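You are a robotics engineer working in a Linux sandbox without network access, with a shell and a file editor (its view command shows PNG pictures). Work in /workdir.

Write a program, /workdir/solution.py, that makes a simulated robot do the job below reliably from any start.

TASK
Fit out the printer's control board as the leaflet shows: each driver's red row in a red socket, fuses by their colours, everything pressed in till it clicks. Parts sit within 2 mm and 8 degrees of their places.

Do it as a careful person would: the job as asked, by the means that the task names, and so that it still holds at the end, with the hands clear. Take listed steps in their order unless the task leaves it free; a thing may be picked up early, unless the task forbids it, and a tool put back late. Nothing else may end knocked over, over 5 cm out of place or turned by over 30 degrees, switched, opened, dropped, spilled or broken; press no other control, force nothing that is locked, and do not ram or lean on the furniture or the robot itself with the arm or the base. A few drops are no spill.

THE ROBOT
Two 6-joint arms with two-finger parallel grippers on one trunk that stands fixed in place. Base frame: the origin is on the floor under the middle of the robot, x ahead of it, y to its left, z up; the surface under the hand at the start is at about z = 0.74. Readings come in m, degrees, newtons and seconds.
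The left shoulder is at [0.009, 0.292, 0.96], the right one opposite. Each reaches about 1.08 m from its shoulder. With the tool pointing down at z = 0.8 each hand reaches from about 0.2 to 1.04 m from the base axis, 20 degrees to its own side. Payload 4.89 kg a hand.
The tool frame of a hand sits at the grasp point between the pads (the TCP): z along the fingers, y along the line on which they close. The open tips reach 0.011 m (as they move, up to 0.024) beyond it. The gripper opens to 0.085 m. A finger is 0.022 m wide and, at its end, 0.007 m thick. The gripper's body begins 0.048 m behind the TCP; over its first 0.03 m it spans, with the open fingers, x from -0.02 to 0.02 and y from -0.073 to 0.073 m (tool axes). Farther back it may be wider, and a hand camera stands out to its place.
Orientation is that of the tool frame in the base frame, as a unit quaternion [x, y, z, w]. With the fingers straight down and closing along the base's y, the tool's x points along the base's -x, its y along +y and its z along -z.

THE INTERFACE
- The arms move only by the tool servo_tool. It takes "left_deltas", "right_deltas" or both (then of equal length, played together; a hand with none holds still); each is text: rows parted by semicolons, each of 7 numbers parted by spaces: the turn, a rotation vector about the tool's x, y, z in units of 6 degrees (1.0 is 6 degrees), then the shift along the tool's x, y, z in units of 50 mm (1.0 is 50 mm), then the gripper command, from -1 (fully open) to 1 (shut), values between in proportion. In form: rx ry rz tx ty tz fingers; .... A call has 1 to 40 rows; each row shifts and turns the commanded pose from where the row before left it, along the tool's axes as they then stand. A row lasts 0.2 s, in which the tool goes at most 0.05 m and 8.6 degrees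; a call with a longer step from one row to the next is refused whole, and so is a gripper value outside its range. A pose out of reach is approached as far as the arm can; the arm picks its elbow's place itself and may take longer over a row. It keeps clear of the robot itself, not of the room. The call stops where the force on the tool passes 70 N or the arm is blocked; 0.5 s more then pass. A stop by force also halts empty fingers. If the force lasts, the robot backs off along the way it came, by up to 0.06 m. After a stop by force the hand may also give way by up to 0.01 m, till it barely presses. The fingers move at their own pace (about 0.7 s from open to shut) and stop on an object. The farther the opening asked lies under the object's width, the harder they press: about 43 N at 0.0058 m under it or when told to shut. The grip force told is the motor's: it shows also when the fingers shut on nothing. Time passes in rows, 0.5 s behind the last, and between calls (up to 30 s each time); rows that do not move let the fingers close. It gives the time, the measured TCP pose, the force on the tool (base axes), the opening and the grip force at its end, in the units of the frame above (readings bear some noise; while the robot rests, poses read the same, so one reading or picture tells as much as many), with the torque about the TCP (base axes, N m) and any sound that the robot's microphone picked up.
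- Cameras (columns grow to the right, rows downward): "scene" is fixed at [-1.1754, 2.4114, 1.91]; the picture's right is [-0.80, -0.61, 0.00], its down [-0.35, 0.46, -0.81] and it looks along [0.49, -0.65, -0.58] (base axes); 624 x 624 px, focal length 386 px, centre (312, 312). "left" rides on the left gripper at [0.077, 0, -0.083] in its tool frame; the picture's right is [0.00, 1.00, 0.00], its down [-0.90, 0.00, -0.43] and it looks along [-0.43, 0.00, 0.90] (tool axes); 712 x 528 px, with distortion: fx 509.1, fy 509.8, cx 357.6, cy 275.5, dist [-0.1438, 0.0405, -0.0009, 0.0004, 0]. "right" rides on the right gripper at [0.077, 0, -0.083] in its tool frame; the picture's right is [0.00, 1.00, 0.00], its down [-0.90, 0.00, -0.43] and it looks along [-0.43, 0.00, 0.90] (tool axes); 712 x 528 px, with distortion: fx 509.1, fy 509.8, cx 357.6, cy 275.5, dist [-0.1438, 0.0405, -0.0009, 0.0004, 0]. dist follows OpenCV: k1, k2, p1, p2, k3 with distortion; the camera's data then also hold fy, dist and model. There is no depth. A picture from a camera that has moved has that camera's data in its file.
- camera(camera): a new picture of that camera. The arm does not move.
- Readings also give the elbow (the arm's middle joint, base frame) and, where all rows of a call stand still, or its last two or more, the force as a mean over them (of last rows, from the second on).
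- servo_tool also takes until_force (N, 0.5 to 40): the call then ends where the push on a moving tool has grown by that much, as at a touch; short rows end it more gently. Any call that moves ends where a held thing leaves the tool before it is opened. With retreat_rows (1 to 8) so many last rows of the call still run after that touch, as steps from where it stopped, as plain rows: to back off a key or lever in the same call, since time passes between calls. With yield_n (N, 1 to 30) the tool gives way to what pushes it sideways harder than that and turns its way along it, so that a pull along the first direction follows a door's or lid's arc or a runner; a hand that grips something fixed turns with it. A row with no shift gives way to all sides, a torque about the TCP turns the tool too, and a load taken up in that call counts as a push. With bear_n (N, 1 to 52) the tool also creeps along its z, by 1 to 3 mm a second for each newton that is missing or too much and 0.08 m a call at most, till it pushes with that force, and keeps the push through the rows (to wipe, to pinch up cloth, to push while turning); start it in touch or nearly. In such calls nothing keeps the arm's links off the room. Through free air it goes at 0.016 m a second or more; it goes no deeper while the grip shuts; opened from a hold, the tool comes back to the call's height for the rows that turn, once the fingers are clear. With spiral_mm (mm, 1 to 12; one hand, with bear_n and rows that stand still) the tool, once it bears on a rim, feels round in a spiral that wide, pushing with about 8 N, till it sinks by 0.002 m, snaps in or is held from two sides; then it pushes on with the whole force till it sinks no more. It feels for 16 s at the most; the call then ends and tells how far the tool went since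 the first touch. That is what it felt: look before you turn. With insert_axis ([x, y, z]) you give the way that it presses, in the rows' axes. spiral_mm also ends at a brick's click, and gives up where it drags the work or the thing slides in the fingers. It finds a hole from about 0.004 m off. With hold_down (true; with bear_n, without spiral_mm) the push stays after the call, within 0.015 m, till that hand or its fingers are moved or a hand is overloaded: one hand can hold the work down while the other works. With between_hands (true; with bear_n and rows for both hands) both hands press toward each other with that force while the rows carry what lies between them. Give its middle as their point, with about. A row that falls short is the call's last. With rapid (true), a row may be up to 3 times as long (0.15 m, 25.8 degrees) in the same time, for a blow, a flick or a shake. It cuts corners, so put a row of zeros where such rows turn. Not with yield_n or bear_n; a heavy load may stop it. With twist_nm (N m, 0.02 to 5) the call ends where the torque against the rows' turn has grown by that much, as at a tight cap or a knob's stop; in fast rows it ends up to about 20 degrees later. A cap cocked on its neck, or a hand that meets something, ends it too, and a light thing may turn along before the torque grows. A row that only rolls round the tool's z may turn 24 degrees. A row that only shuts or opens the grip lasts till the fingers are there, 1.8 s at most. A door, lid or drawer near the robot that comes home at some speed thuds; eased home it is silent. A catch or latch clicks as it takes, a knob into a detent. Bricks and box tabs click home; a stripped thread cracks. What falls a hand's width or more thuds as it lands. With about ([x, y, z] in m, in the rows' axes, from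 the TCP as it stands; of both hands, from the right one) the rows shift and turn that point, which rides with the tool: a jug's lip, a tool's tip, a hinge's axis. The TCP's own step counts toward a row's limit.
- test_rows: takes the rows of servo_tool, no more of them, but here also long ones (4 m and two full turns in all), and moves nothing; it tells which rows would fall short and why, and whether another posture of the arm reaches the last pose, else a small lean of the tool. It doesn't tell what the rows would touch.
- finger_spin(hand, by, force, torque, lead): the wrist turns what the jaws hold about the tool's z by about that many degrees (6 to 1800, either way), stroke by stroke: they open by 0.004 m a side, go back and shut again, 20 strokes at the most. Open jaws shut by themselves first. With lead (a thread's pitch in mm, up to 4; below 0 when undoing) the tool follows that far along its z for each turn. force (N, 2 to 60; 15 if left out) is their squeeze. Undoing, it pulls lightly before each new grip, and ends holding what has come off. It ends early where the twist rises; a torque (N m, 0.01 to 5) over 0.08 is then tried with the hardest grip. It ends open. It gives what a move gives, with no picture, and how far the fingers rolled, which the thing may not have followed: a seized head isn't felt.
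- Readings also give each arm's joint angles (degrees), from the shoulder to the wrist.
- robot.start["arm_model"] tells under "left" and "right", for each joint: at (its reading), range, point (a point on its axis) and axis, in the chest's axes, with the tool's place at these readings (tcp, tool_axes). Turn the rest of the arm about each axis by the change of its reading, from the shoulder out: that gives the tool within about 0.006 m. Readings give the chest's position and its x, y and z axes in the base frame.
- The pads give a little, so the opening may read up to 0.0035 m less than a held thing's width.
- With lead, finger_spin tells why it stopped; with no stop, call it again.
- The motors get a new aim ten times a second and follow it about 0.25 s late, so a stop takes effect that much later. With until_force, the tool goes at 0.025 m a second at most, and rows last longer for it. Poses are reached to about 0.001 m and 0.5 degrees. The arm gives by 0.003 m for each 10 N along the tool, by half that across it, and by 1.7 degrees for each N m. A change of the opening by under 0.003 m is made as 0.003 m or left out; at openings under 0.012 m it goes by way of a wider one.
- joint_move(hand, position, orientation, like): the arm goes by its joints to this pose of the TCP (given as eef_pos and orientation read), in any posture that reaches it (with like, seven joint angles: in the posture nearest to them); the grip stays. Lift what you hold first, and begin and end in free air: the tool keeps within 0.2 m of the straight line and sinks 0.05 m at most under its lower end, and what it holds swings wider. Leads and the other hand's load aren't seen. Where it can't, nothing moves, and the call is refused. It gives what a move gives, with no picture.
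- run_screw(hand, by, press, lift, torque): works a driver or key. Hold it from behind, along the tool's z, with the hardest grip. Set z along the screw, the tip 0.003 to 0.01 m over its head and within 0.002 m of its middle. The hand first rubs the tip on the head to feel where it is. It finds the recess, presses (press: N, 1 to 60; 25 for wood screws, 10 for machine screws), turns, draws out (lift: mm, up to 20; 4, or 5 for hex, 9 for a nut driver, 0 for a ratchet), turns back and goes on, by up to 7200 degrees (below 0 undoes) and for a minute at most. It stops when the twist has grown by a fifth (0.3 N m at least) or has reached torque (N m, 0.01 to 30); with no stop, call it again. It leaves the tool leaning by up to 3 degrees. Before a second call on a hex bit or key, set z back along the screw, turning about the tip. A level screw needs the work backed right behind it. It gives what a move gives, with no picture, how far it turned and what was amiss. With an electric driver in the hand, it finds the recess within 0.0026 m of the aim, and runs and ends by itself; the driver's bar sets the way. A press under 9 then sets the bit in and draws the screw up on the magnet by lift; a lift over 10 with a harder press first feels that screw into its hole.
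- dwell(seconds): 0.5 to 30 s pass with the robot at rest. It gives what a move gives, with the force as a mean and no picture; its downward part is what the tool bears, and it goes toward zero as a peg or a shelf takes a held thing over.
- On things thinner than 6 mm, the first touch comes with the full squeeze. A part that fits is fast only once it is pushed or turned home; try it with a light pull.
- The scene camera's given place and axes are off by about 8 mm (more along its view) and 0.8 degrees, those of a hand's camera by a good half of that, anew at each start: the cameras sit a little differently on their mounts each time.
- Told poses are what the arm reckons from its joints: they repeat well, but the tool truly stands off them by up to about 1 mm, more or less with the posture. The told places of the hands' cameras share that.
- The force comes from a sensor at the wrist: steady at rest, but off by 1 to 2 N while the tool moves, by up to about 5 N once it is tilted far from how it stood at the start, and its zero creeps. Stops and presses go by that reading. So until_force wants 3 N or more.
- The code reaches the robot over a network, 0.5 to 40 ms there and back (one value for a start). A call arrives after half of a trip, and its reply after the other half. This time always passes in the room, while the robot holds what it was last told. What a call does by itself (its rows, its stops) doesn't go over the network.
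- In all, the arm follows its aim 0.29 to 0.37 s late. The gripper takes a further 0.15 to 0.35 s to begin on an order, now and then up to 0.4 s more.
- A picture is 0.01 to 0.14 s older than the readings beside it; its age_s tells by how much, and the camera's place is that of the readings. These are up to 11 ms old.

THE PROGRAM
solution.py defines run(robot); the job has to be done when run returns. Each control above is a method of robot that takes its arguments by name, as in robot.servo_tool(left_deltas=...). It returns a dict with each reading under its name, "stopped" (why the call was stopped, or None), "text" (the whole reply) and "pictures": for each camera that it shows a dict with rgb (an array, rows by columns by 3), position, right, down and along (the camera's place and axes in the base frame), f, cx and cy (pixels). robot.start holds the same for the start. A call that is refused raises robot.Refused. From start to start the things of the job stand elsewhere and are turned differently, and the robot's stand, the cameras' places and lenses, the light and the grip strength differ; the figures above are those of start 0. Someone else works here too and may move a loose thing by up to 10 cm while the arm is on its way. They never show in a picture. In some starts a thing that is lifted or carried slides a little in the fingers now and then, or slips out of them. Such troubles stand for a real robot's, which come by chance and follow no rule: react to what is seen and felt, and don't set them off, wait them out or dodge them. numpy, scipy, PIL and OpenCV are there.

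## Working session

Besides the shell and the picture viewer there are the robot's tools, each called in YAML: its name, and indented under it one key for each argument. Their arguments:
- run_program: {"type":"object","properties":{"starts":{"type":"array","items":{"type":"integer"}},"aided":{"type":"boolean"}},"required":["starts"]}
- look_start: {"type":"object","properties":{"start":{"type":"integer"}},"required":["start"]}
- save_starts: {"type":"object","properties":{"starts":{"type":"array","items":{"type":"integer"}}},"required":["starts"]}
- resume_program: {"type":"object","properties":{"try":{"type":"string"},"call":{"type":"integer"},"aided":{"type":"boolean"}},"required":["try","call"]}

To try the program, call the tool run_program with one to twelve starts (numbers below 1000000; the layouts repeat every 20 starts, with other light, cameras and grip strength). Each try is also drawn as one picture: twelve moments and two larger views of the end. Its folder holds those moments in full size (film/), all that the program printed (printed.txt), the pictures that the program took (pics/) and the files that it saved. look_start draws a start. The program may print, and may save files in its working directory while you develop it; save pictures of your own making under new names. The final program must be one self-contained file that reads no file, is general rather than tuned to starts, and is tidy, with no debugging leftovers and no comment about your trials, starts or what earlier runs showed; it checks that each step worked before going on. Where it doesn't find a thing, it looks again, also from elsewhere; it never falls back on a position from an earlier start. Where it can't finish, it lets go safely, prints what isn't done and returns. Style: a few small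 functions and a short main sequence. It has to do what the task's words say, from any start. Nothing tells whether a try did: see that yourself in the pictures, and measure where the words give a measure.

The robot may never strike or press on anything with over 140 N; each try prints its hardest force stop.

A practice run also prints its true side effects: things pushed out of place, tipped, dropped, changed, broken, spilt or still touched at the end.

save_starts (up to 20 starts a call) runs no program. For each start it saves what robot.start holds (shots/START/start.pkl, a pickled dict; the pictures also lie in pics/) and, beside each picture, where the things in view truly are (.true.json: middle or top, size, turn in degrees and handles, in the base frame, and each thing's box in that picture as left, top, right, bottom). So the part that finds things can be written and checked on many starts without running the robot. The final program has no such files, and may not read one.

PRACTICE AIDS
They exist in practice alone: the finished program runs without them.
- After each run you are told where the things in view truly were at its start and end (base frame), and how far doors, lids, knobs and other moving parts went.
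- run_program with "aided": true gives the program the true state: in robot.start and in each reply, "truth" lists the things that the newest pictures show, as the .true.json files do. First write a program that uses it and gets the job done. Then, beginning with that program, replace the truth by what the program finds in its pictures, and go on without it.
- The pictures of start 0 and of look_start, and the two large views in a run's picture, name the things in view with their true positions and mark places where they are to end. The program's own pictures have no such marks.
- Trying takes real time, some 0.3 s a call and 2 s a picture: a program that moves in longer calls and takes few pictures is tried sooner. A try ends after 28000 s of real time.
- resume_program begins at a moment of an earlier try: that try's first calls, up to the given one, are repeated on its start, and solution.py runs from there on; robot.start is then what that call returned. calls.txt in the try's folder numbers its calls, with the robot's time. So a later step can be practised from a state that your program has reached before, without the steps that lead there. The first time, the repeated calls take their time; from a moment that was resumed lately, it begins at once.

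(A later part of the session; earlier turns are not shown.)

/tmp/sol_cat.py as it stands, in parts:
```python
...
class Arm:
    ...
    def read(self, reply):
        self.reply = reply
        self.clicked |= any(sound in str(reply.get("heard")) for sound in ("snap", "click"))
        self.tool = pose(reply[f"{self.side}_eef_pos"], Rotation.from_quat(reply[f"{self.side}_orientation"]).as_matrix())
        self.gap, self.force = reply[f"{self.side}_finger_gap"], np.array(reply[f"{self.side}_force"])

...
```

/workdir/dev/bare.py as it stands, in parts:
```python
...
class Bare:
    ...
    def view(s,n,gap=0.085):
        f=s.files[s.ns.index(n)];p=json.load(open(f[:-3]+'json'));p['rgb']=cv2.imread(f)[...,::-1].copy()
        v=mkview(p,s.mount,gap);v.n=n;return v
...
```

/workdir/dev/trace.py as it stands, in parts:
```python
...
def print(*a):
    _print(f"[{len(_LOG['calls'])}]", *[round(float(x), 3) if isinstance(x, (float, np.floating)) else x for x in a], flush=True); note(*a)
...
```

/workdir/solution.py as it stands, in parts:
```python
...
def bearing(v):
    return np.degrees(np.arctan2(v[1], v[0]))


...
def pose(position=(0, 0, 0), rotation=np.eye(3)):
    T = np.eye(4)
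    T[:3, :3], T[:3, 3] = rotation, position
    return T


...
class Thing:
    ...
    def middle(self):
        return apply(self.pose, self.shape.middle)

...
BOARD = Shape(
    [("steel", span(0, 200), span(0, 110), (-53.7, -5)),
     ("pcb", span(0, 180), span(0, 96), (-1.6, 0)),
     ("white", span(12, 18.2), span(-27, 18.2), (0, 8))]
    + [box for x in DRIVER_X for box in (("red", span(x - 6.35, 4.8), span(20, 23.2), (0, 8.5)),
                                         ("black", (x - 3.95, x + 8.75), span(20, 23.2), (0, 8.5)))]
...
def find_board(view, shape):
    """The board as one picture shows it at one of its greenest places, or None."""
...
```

run_program:
  starts: [154,155,156,157,158,159,160,161,162,163,164,165]
  aided: false

```text
start 154: the program ran to its end; ended at 1761 s after 836 calls; force stops 0; side effects: none; picture: runs/061_start154/film.png
truly, at the start (base frame, m): control unit middle [0.717, 0.555, 0.786], turned -42.0 degrees; stepper driver middle [0.544, 0.59, 0.747], turned 27.0 degrees; stepper driver middle [0.488, 0.564, 0.747], turned -114.0 degrees; stepper driver middle [0.522, 0.637, 0.751], turned -71.0 degrees; stepper driver middle [0.599, 0.707, 0.747], turned -23.0 degrees; stepper driver middle [0.733, 0.68, 0.747], turned 49.0 degrees; red fuse middle [0.865, 0.407, 0.742], turned 80.0 degrees; blue fuse middle [0.846, 0.277, 0.742], turned -61.0 degrees; yellow fuse middle [0.753, 0.313, 0.742], turned 123.0 degrees; relay middle [0.542, 0.396, 0.748], turned 158.0 degrees; terminal plug middle [0.91, 0.352, 0.746], turned -129.0 degrees; terminal plug middle [0.927, 0.306, 0.746], turned 1.0 degrees; fan mount middle [0.638, 0.445, 0.747], turned -62.0 degrees; red tape gun middle [0.429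, 0.795, 0.769], turned 55.0 degrees
truly, at the end (base frame, m): control unit middle [0.717, 0.555, 0.786], turned -42.0 degrees; red fuse middle [0.645, 0.585, 0.805], turned 138.0 degrees; blue fuse middle [0.665, 0.568, 0.805], turned -42.0 degrees; yellow fuse middle [0.684, 0.551, 0.805], turned -42.0 degrees; relay middle [0.708, 0.526, 0.81], turned 138.0 degrees; terminal plug middle [0.749, 0.483, 0.805], turned -41.0 degrees; terminal plug middle [0.727, 0.503, 0.805], turned -41.0 degrees; fan mount middle [0.73, 0.57, 0.833], turned 138.0 degrees; fuse rack middle [0.793, 0.412, 0.745], turned -45.0 degrees; control board leaflet middle [0.969, 0.668, 0.873], turned -39.0 degrees; motor shaft middle [0.467, -0.77, 0.809], turned to -0.0 degrees (shut 0.0, open 360.0); double gear middle [0.537, -0.679, 0.751], turned -135.0 degrees; gearbox frame middle [0.428, -0.81, 0.8], turned -135.0 degrees; double gear middle [0.601, -0.615, 0.751], turned -135.0 degrees; output gear middle [0.601, -0.742, 0.76], turned -135.0 degrees
truly, parts that move: shipping carton back bottom flap turns from 90 (shut) to 0 (open) degrees: 0 at the start, 0 to 0 on the way, 0 at the end; shipping carton back wall turns from 90 (shut) to 0 (open) degrees: 178 at the start, 178 to 178 on the way, 178 at the end; shipping carton back top flap turns from 90 (shut) to 0 (open) degrees: 0 at the start, 0 to 0 on the way, 0 at the end; shipping carton right wall turns from 90 (shut) to 0 (open) degrees: 2 at the start, 2 to 2 on the way, 2 at the end; shipping carton right bottom flap turns from 90 (shut) to 0 (open) degrees: -0 at the start, -0 to -0 on the way, -0 at the end; shipping carton right top flap turns from 90 (shut) to 0 (open) degrees: -0 at the start, -0 to -0 on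 the way, -0 at the end; motor shaft turns from 0 (shut) to 360 (open) degrees: -0 at the start, -0 to -0 on the way, -0 at the end
driver: it is not in the fingers
All parts have clicked into their seats.

start 155: the program ran to its end; ended at 2204 s after 960 calls; force stops 0; side effects: none; picture: runs/061_start155/film.png
truly, at the start (base frame, m): control unit middle [0.833, -0.243, 0.786], turned -111.0 degrees; stepper driver middle [0.637, -0.165, 0.747], turned -45.0 degrees; stepper driver middle [0.72, -0.051, 0.747], turned -138.0 degrees; stepper driver middle [0.69, -0.132, 0.747], turned -45.0 degrees; stepper driver middle [0.81, -0.101, 0.747], turned -116.0 degrees; stepper driver middle [0.963, -0.055, 0.747], turned 164.0 degrees; red fuse middle [0.904, -0.447, 0.742], turned 83.0 degrees; blue fuse middle [0.797, -0.401, 0.745], turned 23.0 degrees; yellow fuse middle [0.767, -0.468, 0.742], turned -113.0 degrees; relay middle [0.643, -0.486, 0.748], turned 151.0 degrees; terminal plug middle [0.952, -0.383, 0.746], turned 138.0 degrees; fan mount middle [0.696, -0.3, 0.747], turned -93.0 degrees; red tape gun middle [0.816, 0.109, 0.769], turned 10.0 degrees; shipping carton right bottom flap middle [0.7, 0.315, 0.744], turned to -0.0 degrees (shut 90.0, open 0.0)
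truly, at the end (base frame, m): control unit middle [0.834, -0.244, 0.786], turned -111.0 degrees; stepper driver middle [0.872, -0.199, 0.807], turned -111.0 degrees; stepper driver middle [0.852, -0.251, 0.807], turned -111.0 degrees; stepper driver middle [0.862, -0.225, 0.807], turned -111.0 degrees; stepper driver middle [0.842, -0.277, 0.807], turned -111.0 degrees; stepper driver middle [0.832, -0.303, 0.807], turned -111.0 degrees; red fuse middle [0.837, -0.166, 0.805], turned -111.0 degrees; blue fuse middle [0.828, -0.19, 0.805], turned -111.0 degrees; yellow fuse middle [0.818, -0.214, 0.805], turned -111.0 degrees; relay middle [0.804, -0.245, 0.81], turned -111.0 degrees; terminal plug middle [0.777, -0.299, 0.805], turned -111.0 degrees; terminal plug middle [0.788, -0.271, 0.805], turned -111.0 degrees; fan mount middle [0.852, -0.251, 0.833], turned 69.0 degrees; fuse rack middle [0.825, -0.398, 0.745], turned -89.0 degrees; red tape gun middle [0.816, 0.109, 0.769], turned 10.0 degrees; control board leaflet middle [1.12, -0.319, 0.873], turned -96.0 degrees
truly, parts that move: shipping carton right bottom flap turns from 90 (shut) to 0 (open) degrees: -0 at the start, -0 to -0 on the way, -0 at the end; shipping carton left bottom flap turns from 90 (shut) to 0 (open) degrees: 0 at the start, 0 to 0 on the way, 0 at the end; shipping carton right wall turns from 90 (shut) to 0 (open) degrees: 2 at the start, 2 to 2 on the way, 2 at the end; shipping carton back wall turns from 90 (shut) to 0 (open) degrees: 178 at the start, 178 to 178 on the way, 178 at the end; shipping carton back bottom flap turns from 90 (shut) to 0 (open) degrees: 0 at the start, 0 to 0 on the way, 0 at the end; shipping carton right top flap turns from 90 (shut) to 0 (open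) degrees: -0 at the start, -0 to -0 on the way, -0 at the end; shipping carton back top flap turns from 90 (shut) to 0 (open) degrees: 0 at the start, 0 to 0 on the way, 0 at the end
driver: it is not in the fingers
plug: it has not clicked
All parts have clicked into their seats.

start 156: the program ran to its end; ended at 1911 s after 854 calls; force stops 0; side effects: none; picture: runs/061_start156/film.png
truly, at the start (base frame, m): control unit middle [0.829, -0.26, 0.786], turned -167.0 degrees; stepper driver middle [0.687, -0.096, 0.747], turned -36.0 degrees; stepper driver middle [0.823, -0.047, 0.747], turned 62.0 degrees; stepper driver middle [0.855, -0.103, 0.747], turned 9.0 degrees; stepper driver middle [0.758, -0.024, 0.747], turned -49.0 degrees; stepper driver middle [0.911, -0.153, 0.747], turned 28.0 degrees; blue fuse middle [0.769, -0.357, 0.742], turned 60.0 degrees; yellow fuse middle [0.81, -0.492, 0.742], turned 53.0 degrees; relay middle [0.93, -0.411, 0.748], turned 170.0 degrees; terminal plug middle [0.646, -0.482, 0.746], turned -68.0 degrees; terminal plug middle [0.856, -0.5, 0.746], turned -122.0 degrees; fan mount middle [0.646, -0.256, 0.747], turned 110.0 degrees; red tape gun middle [0.816, 0.109, 0.769], turned 10.0 degrees
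truly, at the end (base frame, m): control unit middle [0.83, -0.26, 0.786], turned -167.0 degrees; stepper driver middle [0.889, -0.267, 0.807], turned -167.0 degrees; stepper driver middle [0.834, -0.279, 0.807], turned -167.0 degrees; stepper driver middle [0.807, -0.286, 0.807], turned -167.0 degrees; stepper driver middle [0.861, -0.273, 0.807], turned -167.0 degrees; stepper driver middle [0.779, -0.292, 0.807], turned -167.0 degrees; red fuse middle [0.896, -0.219, 0.805], turned -167.0 degrees; blue fuse middle [0.871, -0.225, 0.805], turned -167.0 degrees; yellow fuse middle [0.845, -0.23, 0.805], turned -167.0 degrees; relay middle [0.812, -0.236, 0.81], turned 13.0 degrees; terminal plug middle [0.782, -0.238, 0.805], turned -167.0 degrees; terminal plug middle [0.752, -0.244, 0.805], turned -167.0 degrees; fan mount middle [0.834, -0.279, 0.833], turned 13.0 degrees; control board leaflet middle [1.106, -0.283, 0.873], turned -90.0 degrees; fuse rack middle [0.802, -0.42, 0.745], turned -90.0 degrees; red tape gun middle [0.816, 0.109, 0.769], turned 10.0 degrees
truly, parts that move: shipping carton left bottom flap turns from 90 (shut) to 0 (open) degrees: 0 at the start, 0 to 0 on the way, 0 at the end; shipping carton back bottom flap turns from 90 (shut) to 0 (open) degrees: 0 at the start, 0 to 0 on the way, 0 at the end; shipping carton back wall turns from 90 (shut) to 0 (open) degrees: 178 at the start, 178 to 178 on the way, 178 at the end; shipping carton right wall turns from 90 (shut) to 0 (open) degrees: 2 at the start, 2 to 2 on the way, 2 at the end; shipping carton back top flap turns from 90 (shut) to 0 (open) degrees: 0 at the start, 0 to 0 on the way, 0 at the end; shipping carton right top flap turns from 90 (shut) to 0 (open) degrees: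 -0 at the start, -0 to -0 on the way, -0 at the end
All parts have clicked into their seats.

start 157: the program ran to its end; ended at 1953 s after 873 calls; force stops 0; side effects: none; picture: runs/061_start157/film.png
truly, at the start (base frame, m): control unit middle [0.806, -0.123, 0.786], turned -98.0 degrees; stepper driver middle [0.763, 0.066, 0.747], turned -39.0 degrees; stepper driver middle [0.656, 0.002, 0.747], turned 142.0 degrees; stepper driver middle [0.769, 0.02, 0.747], turned -5.0 degrees; stepper driver middle [0.905, 0.089, 0.747], turned 79.0 degrees; stepper driver middle [0.916, -0.041, 0.747], turned 45.0 degrees; red fuse middle [0.914, -0.261, 0.742], turned -29.0 degrees; blue fuse middle [0.661, -0.322, 0.742], turned 67.0 degrees; yellow fuse middle [0.746, -0.374, 0.742], turned 51.0 degrees; relay middle [0.914, -0.184, 0.748], turned 70.0 degrees; terminal plug middle [0.625, -0.139, 0.746], turned -88.0 degrees; terminal plug middle [0.973, -0.45, 0.746], turned -2.0 degrees; fan mount middle [0.676, -0.15, 0.747], turned -89.0 degrees; fuse rack middle [0.802, -0.32, 0.745], turned -90.0 degrees; red tape gun middle [0.816, 0.209, 0.769], turned 10.0 degrees
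truly, at the end (base frame, m): control unit middle [0.806, -0.123, 0.786], turned -98.0 degrees; stepper driver middle [0.829, -0.098, 0.807], turned -98.0 degrees; stepper driver middle [0.833, -0.07, 0.807], turned -98.0 degrees; stepper driver middle [0.826, -0.126, 0.807], turned -98.0 degrees; stepper driver middle [0.822, -0.153, 0.807], turned -98.0 degrees; stepper driver middle [0.818, -0.181, 0.807], turned -98.0 degrees; red fuse middle [0.791, -0.046, 0.805], turned 82.0 degrees; blue fuse middle [0.788, -0.072, 0.805], turned -98.0 degrees; yellow fuse middle [0.784, -0.098, 0.805], turned -98.0 degrees; relay middle [0.776, -0.131, 0.811], turned -98.0 degrees; terminal plug middle [0.768, -0.16, 0.805], turned -98.0 degrees; terminal plug middle [0.764, -0.19, 0.805], turned -98.0 degrees; fan mount middle [0.826, -0.126, 0.833], turned -98.0 degrees; red tape gun middle [0.816, 0.209, 0.769], turned 10.0 degrees; fuse rack middle [0.802, -0.32, 0.745], turned -90.0 degrees; control board leaflet middle [1.101, -0.103, 0.873], turned -88.0 degrees
truly, parts that move: shipping carton left bottom flap turns from 90 (shut) to 0 (open) degrees: 0 at the start, 0 to 0 on the way, 0 at the end; shipping carton back bottom flap turns from 90 (shut) to 0 (open) degrees: 0 at the start, 0 to 0 on the way, 0 at the end; shipping carton back wall turns from 90 (shut) to 0 (open) degrees: 178 at the start, 178 to 178 on the way, 178 at the end; shipping carton right bottom flap turns from 90 (shut) to 0 (open) degrees: -0 at the start, -0 to -0 on the way, -0 at the end; shipping carton right wall turns from 90 (shut) to 0 (open) degrees: 2 at the start, 2 to 2 on the way, 2 at the end; shipping carton back top flap turns from 90 (shut) to 0 (open) degrees: 0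 at the start, 0 to 0 on the way, 0 at the end; shipping carton right top flap turns from 90 (shut) to 0 (open) degrees: -0 at the start, -0 to -0 on the way, -0 at the end
All parts have clicked into their seats.

start 158: the program ran to its end; ended at 2635 s after 1170 calls; force stops 0; side effects: none; picture: runs/061_start158/film.png
truly, at the start (base frame, m): control unit middle [0.787, -0.265, 0.786], turned -85.0 degrees; stepper driver middle [0.661, -0.095, 0.747], turned 131.0 degrees; stepper driver middle [0.678, -0.016, 0.747], turned -154.0 degrees; stepper driver middle [0.805, -0.113, 0.751], turned -109.0 degrees; stepper driver middle [0.793, -0.026, 0.747], turned 81.0 degrees; stepper driver middle [0.728, -0.111, 0.747], turned 121.0 degrees; red fuse middle [0.929, -0.248, 0.742], turned 117.0 degrees; blue fuse middle [0.767, -0.451, 0.745], turned 58.0 degrees; yellow fuse middle [0.858, -0.475, 0.745], turned -106.0 degrees; relay middle [0.93, -0.377, 0.748], turned -154.0 degrees; terminal plug middle [0.921, -0.197, 0.746], turned 73.0 degrees; terminal plug middle [0.689, -0.461, 0.746], turned -12.0 degrees; fan mount middle [0.657, -0.301, 0.747], turned -80.0 degrees; red tape gun middle [0.816, 0.109, 0.769], turned 10.0 degrees; fuse rack middle [0.848, -0.455, 0.745], turned -79.0 degrees; shipping carton right bottom flap middle [0.7, 0.315, 0.744], turned to -0.0 degrees (shut 90.0, open 0.0)
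truly, at the end (base frame, m): control unit middle [0.834, -0.312, 0.786], turned -88.0 degrees; stepper driver middle [0.853, -0.255, 0.807], turned -88.0 degrees; stepper driver middle [0.854, -0.283, 0.807], turned -89.0 degrees; stepper driver middle [0.856, -0.367, 0.807], turned -89.0 degrees; stepper driver middle [0.855, -0.339, 0.807], turned -88.0 degrees; stepper driver middle [0.854, -0.311, 0.807], turned -88.0 degrees; red fuse middle [0.808, -0.239, 0.805], turned -88.0 degrees; blue fuse middle [0.808, -0.265, 0.805], turned 92.0 degrees; yellow fuse middle [0.809, -0.291, 0.805], turned -88.0 degrees; relay middle [0.808, -0.325, 0.81], turned -88.0 degrees; terminal plug middle [0.804, -0.385, 0.805], turned -88.0 degrees; terminal plug middle [0.803, -0.355, 0.805], turned -88.0 degrees; fan mount middle [0.854, -0.311, 0.833], turned -88.0 degrees; fuse rack middle [0.849, -0.457, 0.745], turned -78.0 degrees; control board leaflet middle [1.09, -0.341, 0.873], turned -90.0 degrees; red tape gun middle [0.816, 0.109, 0.769], turned 10.0 degrees
truly, parts that move: shipping carton right bottom flap turns from 90 (shut) to 0 (open) degrees: -0 at the start, -0 to -0 on the way, -0 at the end; shipping carton back bottom flap turns from 90 (shut) to 0 (open) degrees: 0 at the start, 0 to 0 on the way, 0 at the end; shipping carton left bottom flap turns from 90 (shut) to 0 (open) degrees: 0 at the start, 0 to 0 on the way, 0 at the end; shipping carton right wall turns from 90 (shut) to 0 (open) degrees: 2 at the start, 2 to 2 on the way, 2 at the end; shipping carton back top flap turns from 90 (shut) to 0 (open) degrees: 0 at the start, 0 to 0 on the way, 0 at the end; shipping carton back wall turns from 90 (shut) to 0 (open) degrees: 178 at the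 start, 178 to 178 on the way, 178 at the end; shipping carton right top flap turns from 90 (shut) to 0 (open) degrees: -0 at the start, -0 to -0 on the way, -0 at the end
driver: it is not in the fingers
red fuse: it is not in the fingers
relay: the fingers met something above it
plug: it is not in the fingers
plug: it is not in the fingers
plug: it is not in the fingers
All parts have clicked into their seats.

start 159: the program ran to its end; ended at 1948 s after 883 calls; force stops 0; side effects: none; picture: runs/061_start159/film.png
truly, at the start (base frame, m): control unit middle [0.824, -0.257, 0.786], turned -86.0 degrees; stepper driver middle [0.692, -0.131, 0.747], turned 74.0 degrees; stepper driver middle [0.685, -0.036, 0.747], turned 28.0 degrees; stepper driver middle [0.739, -0.115, 0.747], turned 111.0 degrees; stepper driver middle [0.938, -0.086, 0.747], turned -93.0 degrees; stepper driver middle [0.779, -0.075, 0.751], turned 73.0 degrees; red fuse middle [0.928, -0.352, 0.742], turned -170.0 degrees; blue fuse middle [0.83, -0.531, 0.742], turned 25.0 degrees; yellow fuse middle [0.845, -0.438, 0.745], turned -142.0 degrees; relay middle [0.708, -0.529, 0.748], turned -71.0 degrees; terminal plug middle [0.873, -0.577, 0.746], turned 16.0 degrees; terminal plug middle [0.93, -0.173, 0.746], turned -111.0 degrees; fan mount middle [0.683, -0.297, 0.747], turned 77.0 degrees; red tape gun middle [0.816, 0.109, 0.769], turned 10.0 degrees
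truly, at the end (base frame, m): control unit middle [0.824, -0.257, 0.786], turned -86.0 degrees; stepper driver middle [0.842, -0.228, 0.807], turned -86.0 degrees; stepper driver middle [0.84, -0.2, 0.807], turned -86.0 degrees; stepper driver middle [0.844, -0.255, 0.807], turned -86.0 degrees; stepper driver middle [0.848, -0.311, 0.807], turned -86.0 degrees; stepper driver middle [0.846, -0.283, 0.807], turned -86.0 degrees; red fuse middle [0.794, -0.185, 0.805], turned -86.0 degrees; blue fuse middle [0.796, -0.211, 0.805], turned -86.0 degrees; yellow fuse middle [0.798, -0.237, 0.805], turned -86.0 degrees; relay middle [0.798, -0.271, 0.81], turned -86.0 degrees; terminal plug middle [0.794, -0.301, 0.805], turned -86.0 degrees; terminal plug middle [0.797, -0.331, 0.805], turned -86.0 degrees; fan mount middle [0.844, -0.255, 0.833], turned -86.0 degrees; fuse rack middle [0.815, -0.447, 0.745], turned -91.0 degrees; red tape gun middle [0.816, 0.109, 0.769], turned 10.0 degrees; control board leaflet middle [1.107, -0.305, 0.873], turned -85.0 degrees
truly, parts that move: shipping carton left bottom flap turns from 90 (shut) to 0 (open) degrees: 0 at the start, 0 to 0 on the way, 0 at the end; shipping carton right wall turns from 90 (shut) to 0 (open) degrees: 2 at the start, 2 to 2 on the way, 2 at the end; shipping carton right bottom flap turns from 90 (shut) to 0 (open) degrees: -0 at the start, -0 to -0 on the way, -0 at the end; shipping carton back bottom flap turns from 90 (shut) to 0 (open) degrees: 0 at the start, 0 to 0 on the way, 0 at the end; shipping carton back wall turns from 90 (shut) to 0 (open) degrees: 178 at the start, 178 to 178 on the way, 178 at the end; shipping carton back top flap turns from 90 (shut) to 0 (open) degrees: 0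 at the start, 0 to 0 on the way, 0 at the end; shipping carton right top flap turns from 90 (shut) to 0 (open) degrees: -0 at the start, -0 to -0 on the way, -0 at the end
driver: it is not in the fingers
blue fuse: it is not in the fingers
All parts have clicked into their seats.

start 160: the program ran to its end; ended at 1906 s after 816 calls; force stops 0; side effects: none; picture: runs/061_start160/film.png
truly, at the start (base frame, m): control unit middle [0.875, -0.177, 0.786], turned -94.0 degrees; stepper driver middle [0.713, -0.037, 0.747], turned 156.0 degrees; stepper driver middle [0.707, 0.043, 0.747], turned 89.0 degrees; stepper driver middle [0.778, -0.039, 0.747], turned -31.0 degrees; stepper driver middle [0.929, 0.033, 0.747], turned -46.0 degrees; stepper driver middle [0.751, 0.007, 0.747], turned -98.0 degrees; red fuse middle [0.939, -0.335, 0.742], turned -55.0 degrees; blue fuse middle [0.699, -0.391, 0.742], turned 91.0 degrees; yellow fuse middle [0.877, -0.451, 0.742], turned -150.0 degrees; relay middle [0.76, -0.448, 0.748], turned 125.0 degrees; terminal plug middle [0.704, -0.264, 0.746], turned 123.0 degrees; terminal plug middle [0.643, -0.378, 0.746], turned -7.0 degrees; fan mount middle [0.681, -0.164, 0.747], turned 35.0 degrees; fuse rack middle [0.802, -0.32, 0.745], turned -90.0 degrees; red tape gun middle [0.816, 0.209, 0.769], turned 10.0 degrees
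truly, at the end (base frame, m): control unit middle [0.875, -0.177, 0.786], turned -94.0 degrees; stepper driver middle [0.897, -0.15, 0.807], turned -94.0 degrees; stepper driver middle [0.898, -0.122, 0.807], turned -94.0 degrees; stepper driver middle [0.893, -0.206, 0.807], turned -94.0 degrees; stepper driver middle [0.891, -0.234, 0.807], turned -94.0 degrees; stepper driver middle [0.895, -0.178, 0.807], turned -94.0 degrees; red fuse middle [0.855, -0.101, 0.805], turned -94.0 degrees; blue fuse middle [0.853, -0.127, 0.805], turned -94.0 degrees; yellow fuse middle [0.852, -0.153, 0.805], turned -94.0 degrees; relay middle [0.847, -0.187, 0.81], turned 86.0 degrees; terminal plug middle [0.838, -0.246, 0.805], turned -94.0 degrees; terminal plug middle [0.84, -0.216, 0.805], turned -94.0 degrees; fan mount middle [0.895, -0.178, 0.833], turned 86.0 degrees; control board leaflet middle [1.083, -0.146, 0.873], turned -92.0 degrees; fuse rack middle [0.802, -0.32, 0.745], turned -90.0 degrees; red tape gun middle [0.816, 0.209, 0.769], turned 10.0 degrees
truly, parts that move: shipping carton left bottom flap turns from 90 (shut) to 0 (open) degrees: 0 at the start, 0 to 0 on the way, 0 at the end; shipping carton back bottom flap turns from 90 (shut) to 0 (open) degrees: 0 at the start, 0 to 0 on the way, 0 at the end; shipping carton back wall turns from 90 (shut) to 0 (open) degrees: 178 at the start, 178 to 178 on the way, 178 at the end; shipping carton right wall turns from 90 (shut) to 0 (open) degrees: 2 at the start, 2 to 2 on the way, 2 at the end; shipping carton right top flap turns from 90 (shut) to 0 (open) degrees: -0 at the start, -0 to -0 on the way, -0 at the end
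All parts have clicked into their seats.

start 161: the program ran to its end; ended at 1738 s after 795 calls; force stops 0; side effects: none; picture: runs/061_start161/film.png
truly, at the start (base frame, m): control unit middle [0.904, -0.174, 0.786], turned 96.0 degrees; stepper driver middle [0.907, -0.023, 0.747], turned 87.0 degrees; stepper driver middle [0.72, 0.062, 0.751], turned 81.0 degrees; stepper driver middle [0.852, 0.003, 0.751], turned -93.0 degrees; stepper driver middle [0.946, 0.026, 0.747], turned 141.0 degrees; stepper driver middle [0.971, -0.04, 0.747], turned -21.0 degrees; red fuse middle [0.927, -0.402, 0.742], turned 27.0 degrees; blue fuse middle [0.706, -0.165, 0.742], turned -59.0 degrees; yellow fuse middle [0.818, -0.417, 0.742], turned -128.0 degrees; relay middle [0.687, -0.334, 0.748], turned 160.0 degrees; terminal plug middle [0.722, -0.236, 0.746], turned -165.0 degrees; terminal plug middle [0.757, -0.373, 0.746], turned 158.0 degrees; fan mount middle [0.765, -0.115, 0.747], turned -86.0 degrees; fuse rack middle [0.852, -0.32, 0.745], turned -90.0 degrees
truly, at the end (base frame, m): control unit middle [0.904, -0.174, 0.786], turned 96.0 degrees; stepper driver middle [0.884, -0.176, 0.807], turned 97.0 degrees; stepper driver middle [0.89, -0.232, 0.807], turned 96.0 degrees; stepper driver middle [0.887, -0.204, 0.807], turned 96.0 degrees; stepper driver middle [0.881, -0.149, 0.807], turned 96.0 degrees; stepper driver middle [0.878, -0.121, 0.807], turned 96.0 degrees; red fuse middle [0.937, -0.245, 0.805], turned -84.0 degrees; blue fuse middle [0.934, -0.219, 0.805], turned 96.0 degrees; yellow fuse middle [0.932, -0.193, 0.805], turned -84.0 degrees; relay middle [0.929, -0.159, 0.81], turned 96.0 degrees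; terminal plug middle [0.931, -0.128, 0.805], turned 96.0 degrees; terminal plug middle [0.928, -0.099, 0.805], turned 96.0 degrees; fan mount middle [0.884, -0.176, 0.833], turned 96.0 degrees; fuse rack middle [0.852, -0.32, 0.745], turned -90.0 degrees; control board leaflet middle [1.148, -0.221, 0.873], turned -79.0 degrees
truly, parts that move: shipping carton back bottom flap turns from 90 (shut) to 0 (open) degrees: 0 at the start, 0 to 0 on the way, 0 at the end; shipping carton back wall turns from 90 (shut) to 0 (open) degrees: 178 at the start, 178 to 178 on the way, 178 at the end; shipping carton right bottom flap turns from 90 (shut) to 0 (open) degrees: -0 at the start, -0 to -0 on the way, -0 at the end; shipping carton right wall turns from 90 (shut) to 0 (open) degrees: 2 at the start, 2 to 2 on the way, 2 at the end; shipping carton back top flap turns from 90 (shut) to 0 (open) degrees: 0 at the start, 0 to 0 on the way, 0 at the end; shipping carton right top flap turns from 90 (shut) to 0 (open) degrees: -0 at the start, -0 to -0 on the way, -0 at the end
All parts have clicked into their seats.

start 162: the program ran to its end; ended at 1782 s after 851 calls; force stops 0; side effects: none; picture: runs/061_start162/film.png
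truly, at the start (base frame, m): control unit middle [0.832, -0.26, 0.786], turned -90.0 degrees; stepper driver middle [0.733, -0.242, 0.747], turned 122.0 degrees; stepper driver middle [0.67, -0.104, 0.747], turned 142.0 degrees; stepper driver middle [0.737, -0.165, 0.747], turned 76.0 degrees; stepper driver middle [0.707, -0.023, 0.751], turned -27.0 degrees; stepper driver middle [0.918, -0.125, 0.747], turned -161.0 degrees; red fuse middle [0.845, -0.526, 0.742], turned -109.0 degrees; blue fuse middle [0.694, -0.37, 0.742], turned -70.0 degrees; yellow fuse middle [0.759, -0.491, 0.742], turned 128.0 degrees; relay middle [0.934, -0.22, 0.748], turned 20.0 degrees; terminal plug middle [0.94, -0.361, 0.746], turned -29.0 degrees; terminal plug middle [0.778, -0.613, 0.746], turned -130.0 degrees; fan mount middle [0.67, -0.24, 0.747], turned -83.0 degrees; red tape gun middle [0.816, 0.109, 0.769], turned 10.0 degrees; fuse rack middle [0.802, -0.42, 0.745], turned -90.0 degrees
truly, at the end (base frame, m): control unit middle [0.832, -0.26, 0.786], turned -90.0 degrees; stepper driver middle [0.852, -0.26, 0.807], turned -90.0 degrees; stepper driver middle [0.852, -0.204, 0.807], turned -90.0 degrees; stepper driver middle [0.852, -0.288, 0.807], turned -90.0 degrees; stepper driver middle [0.852, -0.232, 0.807], turned -89.0 degrees; stepper driver middle [0.852, -0.316, 0.807], turned -90.0 degrees; red fuse middle [0.807, -0.186, 0.805], turned -90.0 degrees; blue fuse middle [0.807, -0.212, 0.805], turned -90.0 degrees; yellow fuse middle [0.807, -0.238, 0.805], turned -90.0 degrees; relay middle [0.805, -0.272, 0.81], turned -90.0 degrees; terminal plug middle [0.8, -0.332, 0.805], turned -89.0 degrees; terminal plug middle [0.8, -0.302, 0.805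], turned -89.0 degrees; fan mount middle [0.852, -0.26, 0.833], turned -90.0 degrees; fuse rack middle [0.802, -0.42, 0.745], turned -90.0 degrees; red tape gun middle [0.816, 0.109, 0.769], turned 10.0 degrees; control board leaflet middle [1.098, -0.353, 0.873], turned -87.0 degrees
truly, parts that move: shipping carton left bottom flap turns from 90 (shut) to 0 (open) degrees: 0 at the start, 0 to 0 on the way, 0 at the end; shipping carton back bottom flap turns from 90 (shut) to 0 (open) degrees: 0 at the start, 0 to 0 on the way, 0 at the end; shipping carton back wall turns from 90 (shut) to 0 (open) degrees: 178 at the start, 178 to 178 on the way, 178 at the end; shipping carton back top flap turns from 90 (shut) to 0 (open) degrees: 0 at the start, 0 to 0 on the way, 0 at the end; shipping carton right bottom flap turns from 90 (shut) to 0 (open) degrees: -0 at the start, -0 to -0 on the way, -0 at the end; shipping carton right wall turns from 90 (shut) to 0 (open) degrees: 2 at the start, 2 to 2 on the way, 2 at the end; shipping carton right top flap turns from 90 (shut) to 0 (open) degrees: -0 at the start, -0 to -0 on the way, -0 at the end
driver: it is not in the fingers
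All parts have clicked into their seats.

start 163: the program ran to its end; ended at 1763 s after 815 calls; force stops 0; side effects: none; picture: runs/061_start163/film.png
truly, at the start (base frame, m): control unit middle [0.836, -0.156, 0.786], turned -81.0 degrees; stepper driver middle [0.736, 0.0, 0.747], turned 63.0 degrees; stepper driver middle [0.657, 0.013, 0.747], turned -158.0 degrees; stepper driver middle [0.926, 0.012, 0.747], turned 93.0 degrees; stepper driver middle [0.729, 0.047, 0.747], turned -67.0 degrees; stepper driver middle [0.793, -0.002, 0.751], turned 83.0 degrees; red fuse middle [0.903, -0.345, 0.742], turned 77.0 degrees; blue fuse middle [0.725, -0.384, 0.742], turned -133.0 degrees; yellow fuse middle [0.894, -0.43, 0.742], turned 131.0 degrees; relay middle [0.686, -0.475, 0.748], turned -178.0 degrees; terminal plug middle [0.77, -0.491, 0.746], turned -164.0 degrees; fan mount middle [0.655, -0.134, 0.747], turned -101.0 degrees; fuse rack middle [0.802, -0.32, 0.745], turned -90.0 degrees; red tape gun middle [0.816, 0.209, 0.769], turned 10.0 degrees
truly, at the end (base frame, m): control unit middle [0.836, -0.156, 0.786], turned -81.0 degrees; stepper driver middle [0.856, -0.153, 0.807], turned -81.0 degrees; stepper driver middle [0.848, -0.098, 0.807], turned -81.0 degrees; stepper driver middle [0.864, -0.208, 0.807], turned -81.0 degrees; stepper driver middle [0.852, -0.125, 0.807], turned -81.0 degrees; stepper driver middle [0.86, -0.181, 0.807], turned -81.0 degrees; red fuse middle [0.801, -0.087, 0.805], turned -81.0 degrees; blue fuse middle [0.805, -0.112, 0.805], turned -81.0 degrees; yellow fuse middle [0.808, -0.138, 0.805], turned -81.0 degrees; relay middle [0.812, -0.172, 0.81], turned -81.0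 degrees; terminal plug middle [0.811, -0.203, 0.805], turned -81.0 degrees; terminal plug middle [0.815, -0.232, 0.805], turned -81.0 degrees; fan mount middle [0.856, -0.153, 0.833], turned -81.0 degrees; fuse rack middle [0.802, -0.32, 0.745], turned -90.0 degrees; control board leaflet middle [1.112, -0.096, 0.873], turned -93.0 degrees; red tape gun middle [0.816, 0.209, 0.769], turned 10.0 degrees
truly, parts that move: shipping carton left bottom flap turns from 90 (shut) to 0 (open) degrees: 0 at the start, 0 to 0 on the way, 0 at the end; shipping carton right bottom flap turns from 90 (shut) to 0 (open) degrees: -0 at the start, -0 to -0 on the way, -0 at the end; shipping carton right wall turns from 90 (shut) to 0 (open) degrees: 2 at the start, 2 to 2 on the way, 2 at the end; shipping carton back bottom flap turns from 90 (shut) to 0 (open) degrees: 0 at the start, 0 to 0 on the way, 0 at the end; shipping carton back wall turns from 90 (shut) to 0 (open) degrees: 178 at the start, 178 to 178 on the way, 178 at the end; shipping carton back top flap turns from 90 (shut) to 0 (open) degrees: 0 at the start, 0 to 0 on the way, 0 at the end; shipping carton right top flap turns from 90 (shut) to 0 (open) degrees: -0 at the start, -0 to -0 on the way, -0 at the end
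All parts have clicked into their seats.

start 164: the program ran to its end; ended at 2191 s after 968 calls; force stops 0; side effects: none; picture: runs/061_start164/film.png
truly, at the start (base frame, m): control unit middle [0.845, -0.188, 0.786], turned -105.0 degrees; stepper driver middle [0.745, 0.017, 0.747], turned -107.0 degrees; stepper driver middle [0.65, -0.027, 0.747], turned -82.0 degrees; stepper driver middle [0.908, -0.037, 0.751], turned -83.0 degrees; stepper driver middle [0.858, 0.016, 0.747], turned 109.0 degrees; stepper driver middle [0.765, -0.034, 0.747], turned 148.0 degrees; red fuse middle [0.836, -0.339, 0.745], turned 96.0 degrees; blue fuse middle [0.732, -0.317, 0.744], turned 121.0 degrees; yellow fuse middle [0.753, -0.441, 0.742], turned -40.0 degrees; relay middle [0.785, -0.497, 0.748], turned 140.0 degrees; terminal plug middle [0.922, -0.336, 0.746], turned -109.0 degrees; terminal plug middle [0.926, -0.415, 0.746], turned -155.0 degrees; fan mount middle [0.695, -0.186, 0.747], turned 100.0 degrees; fuse rack middle [0.756, -0.349, 0.745], turned -84.0 degrees; red tape gun middle [0.816, 0.159, 0.769], turned 10.0 degrees
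truly, at the end (base frame, m): control unit middle [0.845, -0.188, 0.786], turned -105.0 degrees; stepper driver middle [0.871, -0.166, 0.807], turned -105.0 degrees; stepper driver middle [0.878, -0.139, 0.807], turned -105.0 degrees; stepper driver middle [0.85, -0.247, 0.807], turned -105.0 degrees; stepper driver middle [0.857, -0.22, 0.807], turned -104.0 degrees; stepper driver middle [0.864, -0.193, 0.807], turned -105.0 degrees; red fuse middle [0.84, -0.11, 0.805], turned 75.0 degrees; blue fuse middle [0.833, -0.135, 0.805], turned -105.0 degrees; yellow fuse middle [0.827, -0.16, 0.805], turned -105.0 degrees; relay middle [0.816, -0.193, 0.81], turned -105.0 degrees; terminal plug middle [0.803, -0.22, 0.805], turned -104.0 degrees; terminal plug middle [0.796, -0.249, 0.805], turned -105.0 degrees; fan mount middle [0.864, -0.193, 0.833], turned -105.0 degrees; control board leaflet middle [1.075, -0.256, 0.873], turned -85.0 degrees; fuse rack middle [0.756, -0.349, 0.745], turned -84.0 degrees; red tape gun middle [0.816, 0.159, 0.769], turned 10.0 degrees
truly, parts that move: shipping carton left bottom flap turns from 90 (shut) to 0 (open) degrees: 0 at the start, 0 to 0 on the way, 0 at the end; shipping carton front bottom flap turns from 90 (shut) to 0 (open) degrees: 0 at the start, 0 to 0 on the way, 0 at the end; shipping carton right wall turns from 90 (shut) to 0 (open) degrees: 2 at the start, 2 to 2 on the way, 2 at the end; shipping carton back bottom flap turns from 90 (shut) to 0 (open) degrees: 0 at the start, 0 to 0 on the way, 0 at the end; shipping carton right bottom flap turns from 90 (shut) to 0 (open) degrees: -0 at the start, -0 to -0 on the way, -0 at the end; shipping carton back top flap turns from 90 (shut) to 0 (open) degrees: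 0 at the start, 0 to 0 on the way, 0 at the end; shipping carton right top flap turns from 90 (shut) to 0 (open) degrees: -0 at the start, -0 to -0 on the way, -0 at the end
red fuse: it is not in the fingers
relay: it has not clicked
All parts have clicked into their seats.

start 165: the program ran to its end; ended at 1976 s after 924 calls; force stops 0; side effects: none; picture: runs/061_start165/film.png
truly, at the start (base frame, m): control unit middle [0.684, 0.521, 0.786], turned 96.0 degrees; stepper driver middle [0.558, 0.428, 0.747], turned -113.0 degrees; stepper driver middle [0.42, 0.495, 0.747], turned 52.0 degrees; stepper driver middle [0.523, 0.598, 0.747], turned 34.0 degrees; stepper driver middle [0.457, 0.642, 0.747], turned -99.0 degrees; stepper driver middle [0.596, 0.67, 0.747], turned 88.0 degrees; red fuse middle [0.863, 0.464, 0.742], turned -43.0 degrees; blue fuse middle [0.74, 0.36, 0.745], turned -131.0 degrees; yellow fuse middle [0.842, 0.345, 0.742], turned -135.0 degrees; relay middle [0.924, 0.295, 0.748], turned -88.0 degrees; terminal plug middle [0.631, 0.363, 0.746], turned 172.0 degrees; terminal plug middle [0.817, 0.278, 0.746], turned -116.0 degrees; fan mount middle [0.528, 0.363, 0.747], turned 145.0 degrees
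truly, at the end (base frame, m): control unit middle [0.683, 0.521, 0.786], turned 96.0 degrees; red fuse middle [0.717, 0.45, 0.805], turned -84.0 degrees; blue fuse middle [0.714, 0.476, 0.805], turned 96.0 degrees; yellow fuse middle [0.711, 0.502, 0.805], turned 96.0 degrees; relay middle [0.709, 0.536, 0.81], turned -84.0 degrees; terminal plug middle [0.711, 0.566, 0.805], turned 96.0 degrees; terminal plug middle [0.708, 0.596, 0.805], turned 96.0 degrees; fan mount middle [0.664, 0.519, 0.833], turned 96.0 degrees; control board leaflet middle [0.775, 0.789, 0.873], turned -45.0 degrees; fuse rack middle [0.758, 0.376, 0.745], turned -45.0 degrees; red tape gun middle [0.394, 0.76, 0.769], turned 55.0 degrees; motor shaft middle [0.432, -0.805, 0.809], turned to -0.0 degrees (shut 0.0, open 360.0); double gear middle [0.566, -0.651, 0.751], turned -135.0 degrees; double gear middle [0.502, -0.714, 0.751], turned -135.0 degrees; gearbox frame middle [0.392, -0.845, 0.8], turned -135.0 degrees; output gear middle [0.566, -0.778, 0.76], turned -135.0 degrees
truly, parts that move: shipping carton right bottom flap turns from 90 (shut) to 0 (open) degrees: -0 at the start, -0 to -0 on the way, -0 at the end; shipping carton right wall turns from 90 (shut) to 0 (open) degrees: 2 at the start, 2 to 2 on the way, 2 at the end; shipping carton back bottom flap turns from 90 (shut) to 0 (open) degrees: 0 at the start, 0 to 0 on the way, 0 at the end; shipping carton back wall turns from 90 (shut) to 0 (open) degrees: 178 at the start, 178 to 178 on the way, 178 at the end; shipping carton right top flap turns from 90 (shut) to 0 (open) degrees: -0 at the start, -0 to -0 on the way, -0 at the end; shipping carton back top flap turns from 90 (shut) to 0 (open) degrees: 0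 at the start, 0 to 0 on the way, 0 at the end; motor shaft turns from 0 (shut) to 360 (open) degrees: -0 at the start, -0 to -0 on the way, -0 at the end
driver: it is not in the fingers
driver: it is not in the fingers
All parts have clicked into their seats.
```

```bash
cd /workdir && cat dev/bare.py && mkdir -p v && python3 - <<'E'
exec(open('dev/bare.py').read())
import cv2, numpy as np
ims=[]
for name in ('061_start154','061_start165'):
    b=Bare(name)
    print(name,len(b.files),b.files[-11])
    im=cv2.imread(str(b.files[-11]))
    ims.append(cv2.resize(im[40:380,130:590],None,fx=1.8,fy=1.8,interpolation=cv2.INTER_CUBIC))
cv2.imwrite('v/hidden61.png',np.hstack(ims))
E
ls runs/061_start158 runs/061_start158/film; head -c 1500 runs/061_start158/calls.txt
```

```text
# views of a run that has no trace (final builds)
exec(open('/workdir/dev/lib.py').read())
class Bare:
    def __init__(s,name):
        s.dir=glob.glob(f'/workdir/runs/{name}*')[0]
        s.files=sorted([f for f in glob.glob(s.dir+'/pics/*.png') if '/000_' not in f],key=lambda f:int(f.split('/')[-1].split('_')[0]))
        s.ns=[int(f.split('/')[-1].split('_')[0]) for f in s.files]; s.mount=np.zeros(6)
    def view(s,n,gap=0.085):
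        f=s.files[s.ns.index(n)];p=json.load(open(f[:-3]+'json'));p['rgb']=cv2.imread(f)[...,::-1].copy()
        v=mkview(p,s.mount,gap);v.n=n;return v
    def calibrate(s,first=3):
        sightings=[]
        for n in s.ns[first:first+12]:
            v=s.view(n)
            if board:=find_board(v,BOARD):
                sightings.insert(0,(v,inverse(v.camera)@board.pose))
                for others in combinations(sightings[1:],3):
                    if board:=agree([sightings[0],*others]):
                        s.board=board;return n
061_start154 148 /workdir/runs/061_start154/pics/843_left.png
061_start165 166 /workdir/runs/061_start165/pics/922_left.png
runs/061_start158:
calls.txt
film
film.png
pics
printed.txt
solution.py

runs/061_start158/film:
00_0s.png
01_64s.png
02_153s.png
03_246s.png
04_385s.png
05_602s.png
06_938s.png
07_1234s.png
08_1546s.png
09_1817s.png
10_2239s.png
11_2635s.png
1 2.0 s servo_tool
2 3.0 s dwell
3 3.0 s camera
4 10.1 s servo_tool
5 14.9 s servo_tool
6 16.0 s dwell
7 16.0 s camera
8 19.7 s servo_tool
9 20.7 s dwell
10 20.7 s camera
11 25.8 s servo_tool
12 26.8 s dwell
13 26.8 s camera
14 33.5 s servo_tool
15 34.5 s dwell
16 34.5 s camera
17 45.5 s servo_tool
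18 51.1 s servo_tool
19 52.1 s dwell
20 52.1 s camera
21 58.0 s servo_tool
22 59.0 s dwell
23 59.0 s camera
24 63.9 s servo_tool
25 64.9 s dwell
26 64.9 s camera
27 72.3 s servo_tool
28 73.3 s dwell
29 73.3 s camera
30 76.8 s servo_tool
31 77.8 s dwell
32 77.8 s camera
33 81.3 s servo_tool
34 82.3 s dwell
35 82.3 s camera
36 85.5 s servo_tool
37 86.5 s dwell
38 86.5 s camera
39 90.0 s servo_tool
40 91.0 s dwell
41 91.0 s camera
42 94.4 s servo_tool
43 95.4 s dwell
44 95.4 s camera
45 129.4 s servo_tool
46 130.4 s dwell
47 130.4 s camera
48 132.5 s servo_tool
49 133.5 s dwell
50 133.5 s camera
51 135.9 s servo_tool
52 136.9 s dwell
53 137.0 s camera
54 141.1 s servo_tool
55 142.1 s dwell
56 142.1 s camera
57 144.4 s servo_tool
58 145.4 s dwell
59 145.4 s camera
60 152.8 s servo_tool
61 159.2 s servo_tool
62 160.4 s servo_tool
63 161.4 s dwell
64 162.6 s servo_tool
65 164.2 s servo_tool
66 169.0 s servo_tool
67 171.6 s servo_tool
68 176.1 s servo_tool
69 177.1 s dwell
70 177.1 s camera
71 181.5 s servo_tool
72 182.5 s dwell
73 182.5 s camera
74 184.8 s servo_tool
75 185.8 s dwell
76 185.8 s camera
77 189.5 s servo_tool
78 190.5 s dwell
79 190.5 s camera
80 194.0 s servo_tool
81 195.0
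```

View /workdir/v/hidden61.png

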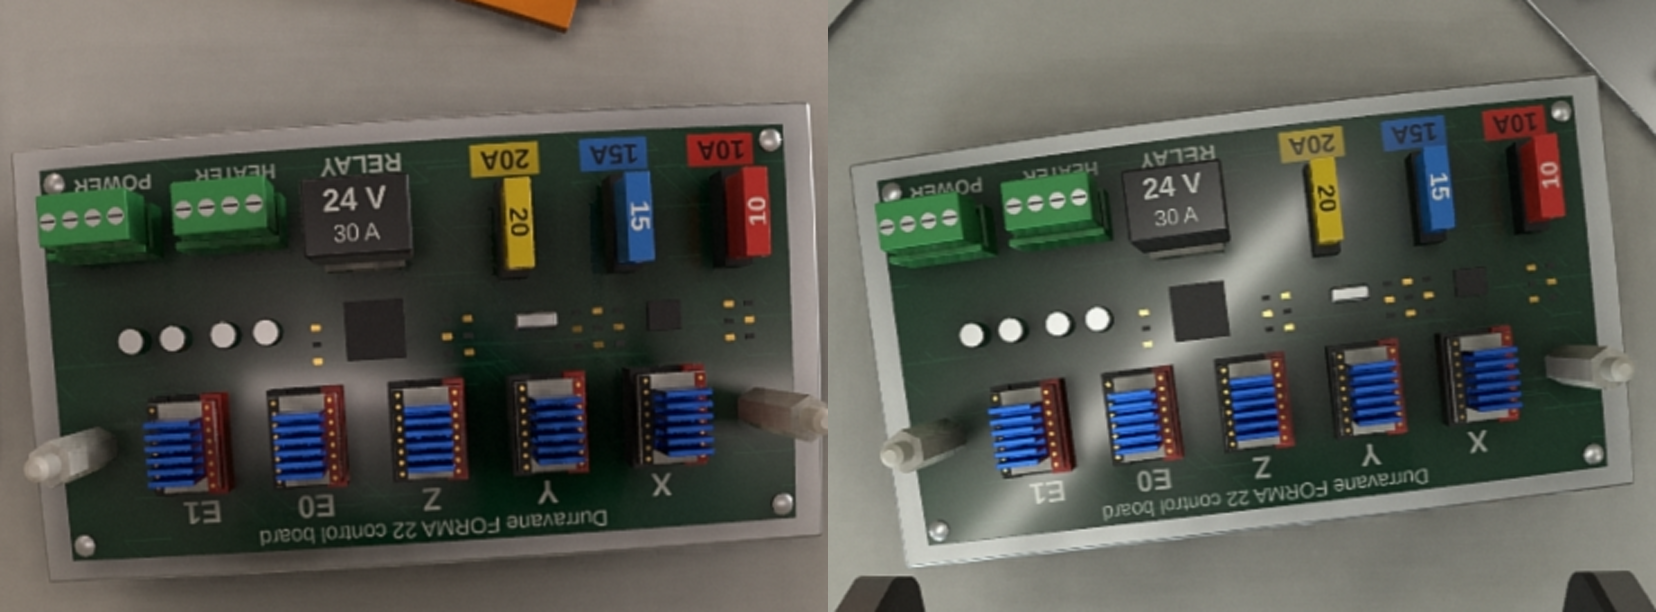

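View /workdir/runs/061_start158/film.png

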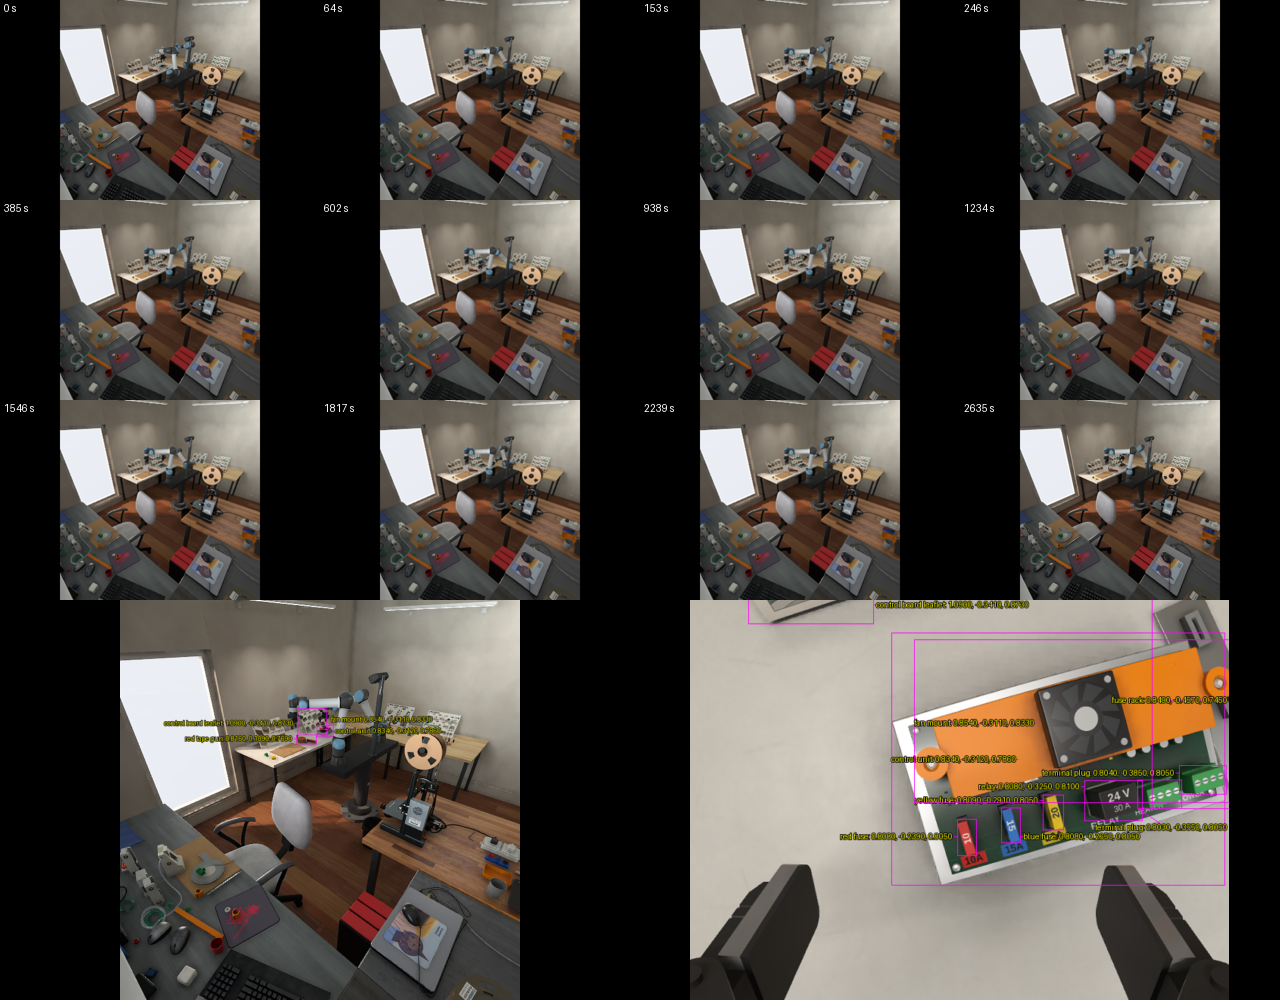

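```bash
cd /workdir && timeout 500 python3 - <<'E'
exec(open('dev/bare.py').read())
b=Bare('061_start158')
times={int(l.split()[0]):l.split()[1] for l in open(b.dir+'/calls.txt')}
print(b.ns[:30])
for n in b.ns[:9]:
    v=b.view(n); bd=find_board(v,BOARD)
    print(n, v.tool[:3,3].round(3), None if bd is None else (bd.middle.round(3), round(bearing(bd.pose[:3,0]),1)))
E
cat runs/061_start158/printed.txt | tail -12; for s in 154 155 156 157 158 159 160 161 162 163 164 165; do cmp runs/061_start$s/solution.py solution.py; done; cmp solution.py bak/final_061.py && echo same
```

```text
[3, 9, 12, 16, 20, 26, 30, 34, 38, 42, 45, 49, 53, 56, 60, 63, 67, 70, 74, 88, 92, 95, 98, 102, 105, 108, 112, 115, 119, 122]
3 [0.56 0.02 1.03] (array([ 0.79, -0.26,  0.79]), np.float64(-84.9))
9 [ 0.69 -0.05  0.99] (array([ 0.78, -0.27,  0.79]), np.float64(-85.3))
12 [ 0.59 -0.34  1.  ] (array([ 0.8 , -0.26,  0.77]), np.float64(-85.2))
16 [ 0.83 -0.26  0.94] (array([ 0.78, -0.27,  0.79]), np.float64(-85.2))
20 [ 0.78 -0.38  0.9 ] (array([ 0.83, -0.31,  0.79]), np.float64(-88.6))
26 [ 0.84 -0.31  0.95] (array([ 0.84, -0.31,  0.79]), np.float64(-88.7))
30 [ 0.84 -0.27  0.94] (array([ 0.83, -0.32,  0.79]), np.float64(-88.7))
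34 [ 0.85 -0.38  0.94] (array([ 0.84, -0.32,  0.79]), np.float64(-88.6))
38 [0.68 0.05 0.97] None
driver: it is not in the fingers
red fuse: it is not in the fingers
relay: the fingers met something above it
plug: it is not in the fingers
plug: it is not in the fingers
plug: it is not in the fingers
All parts have clicked into their seats.
same
```

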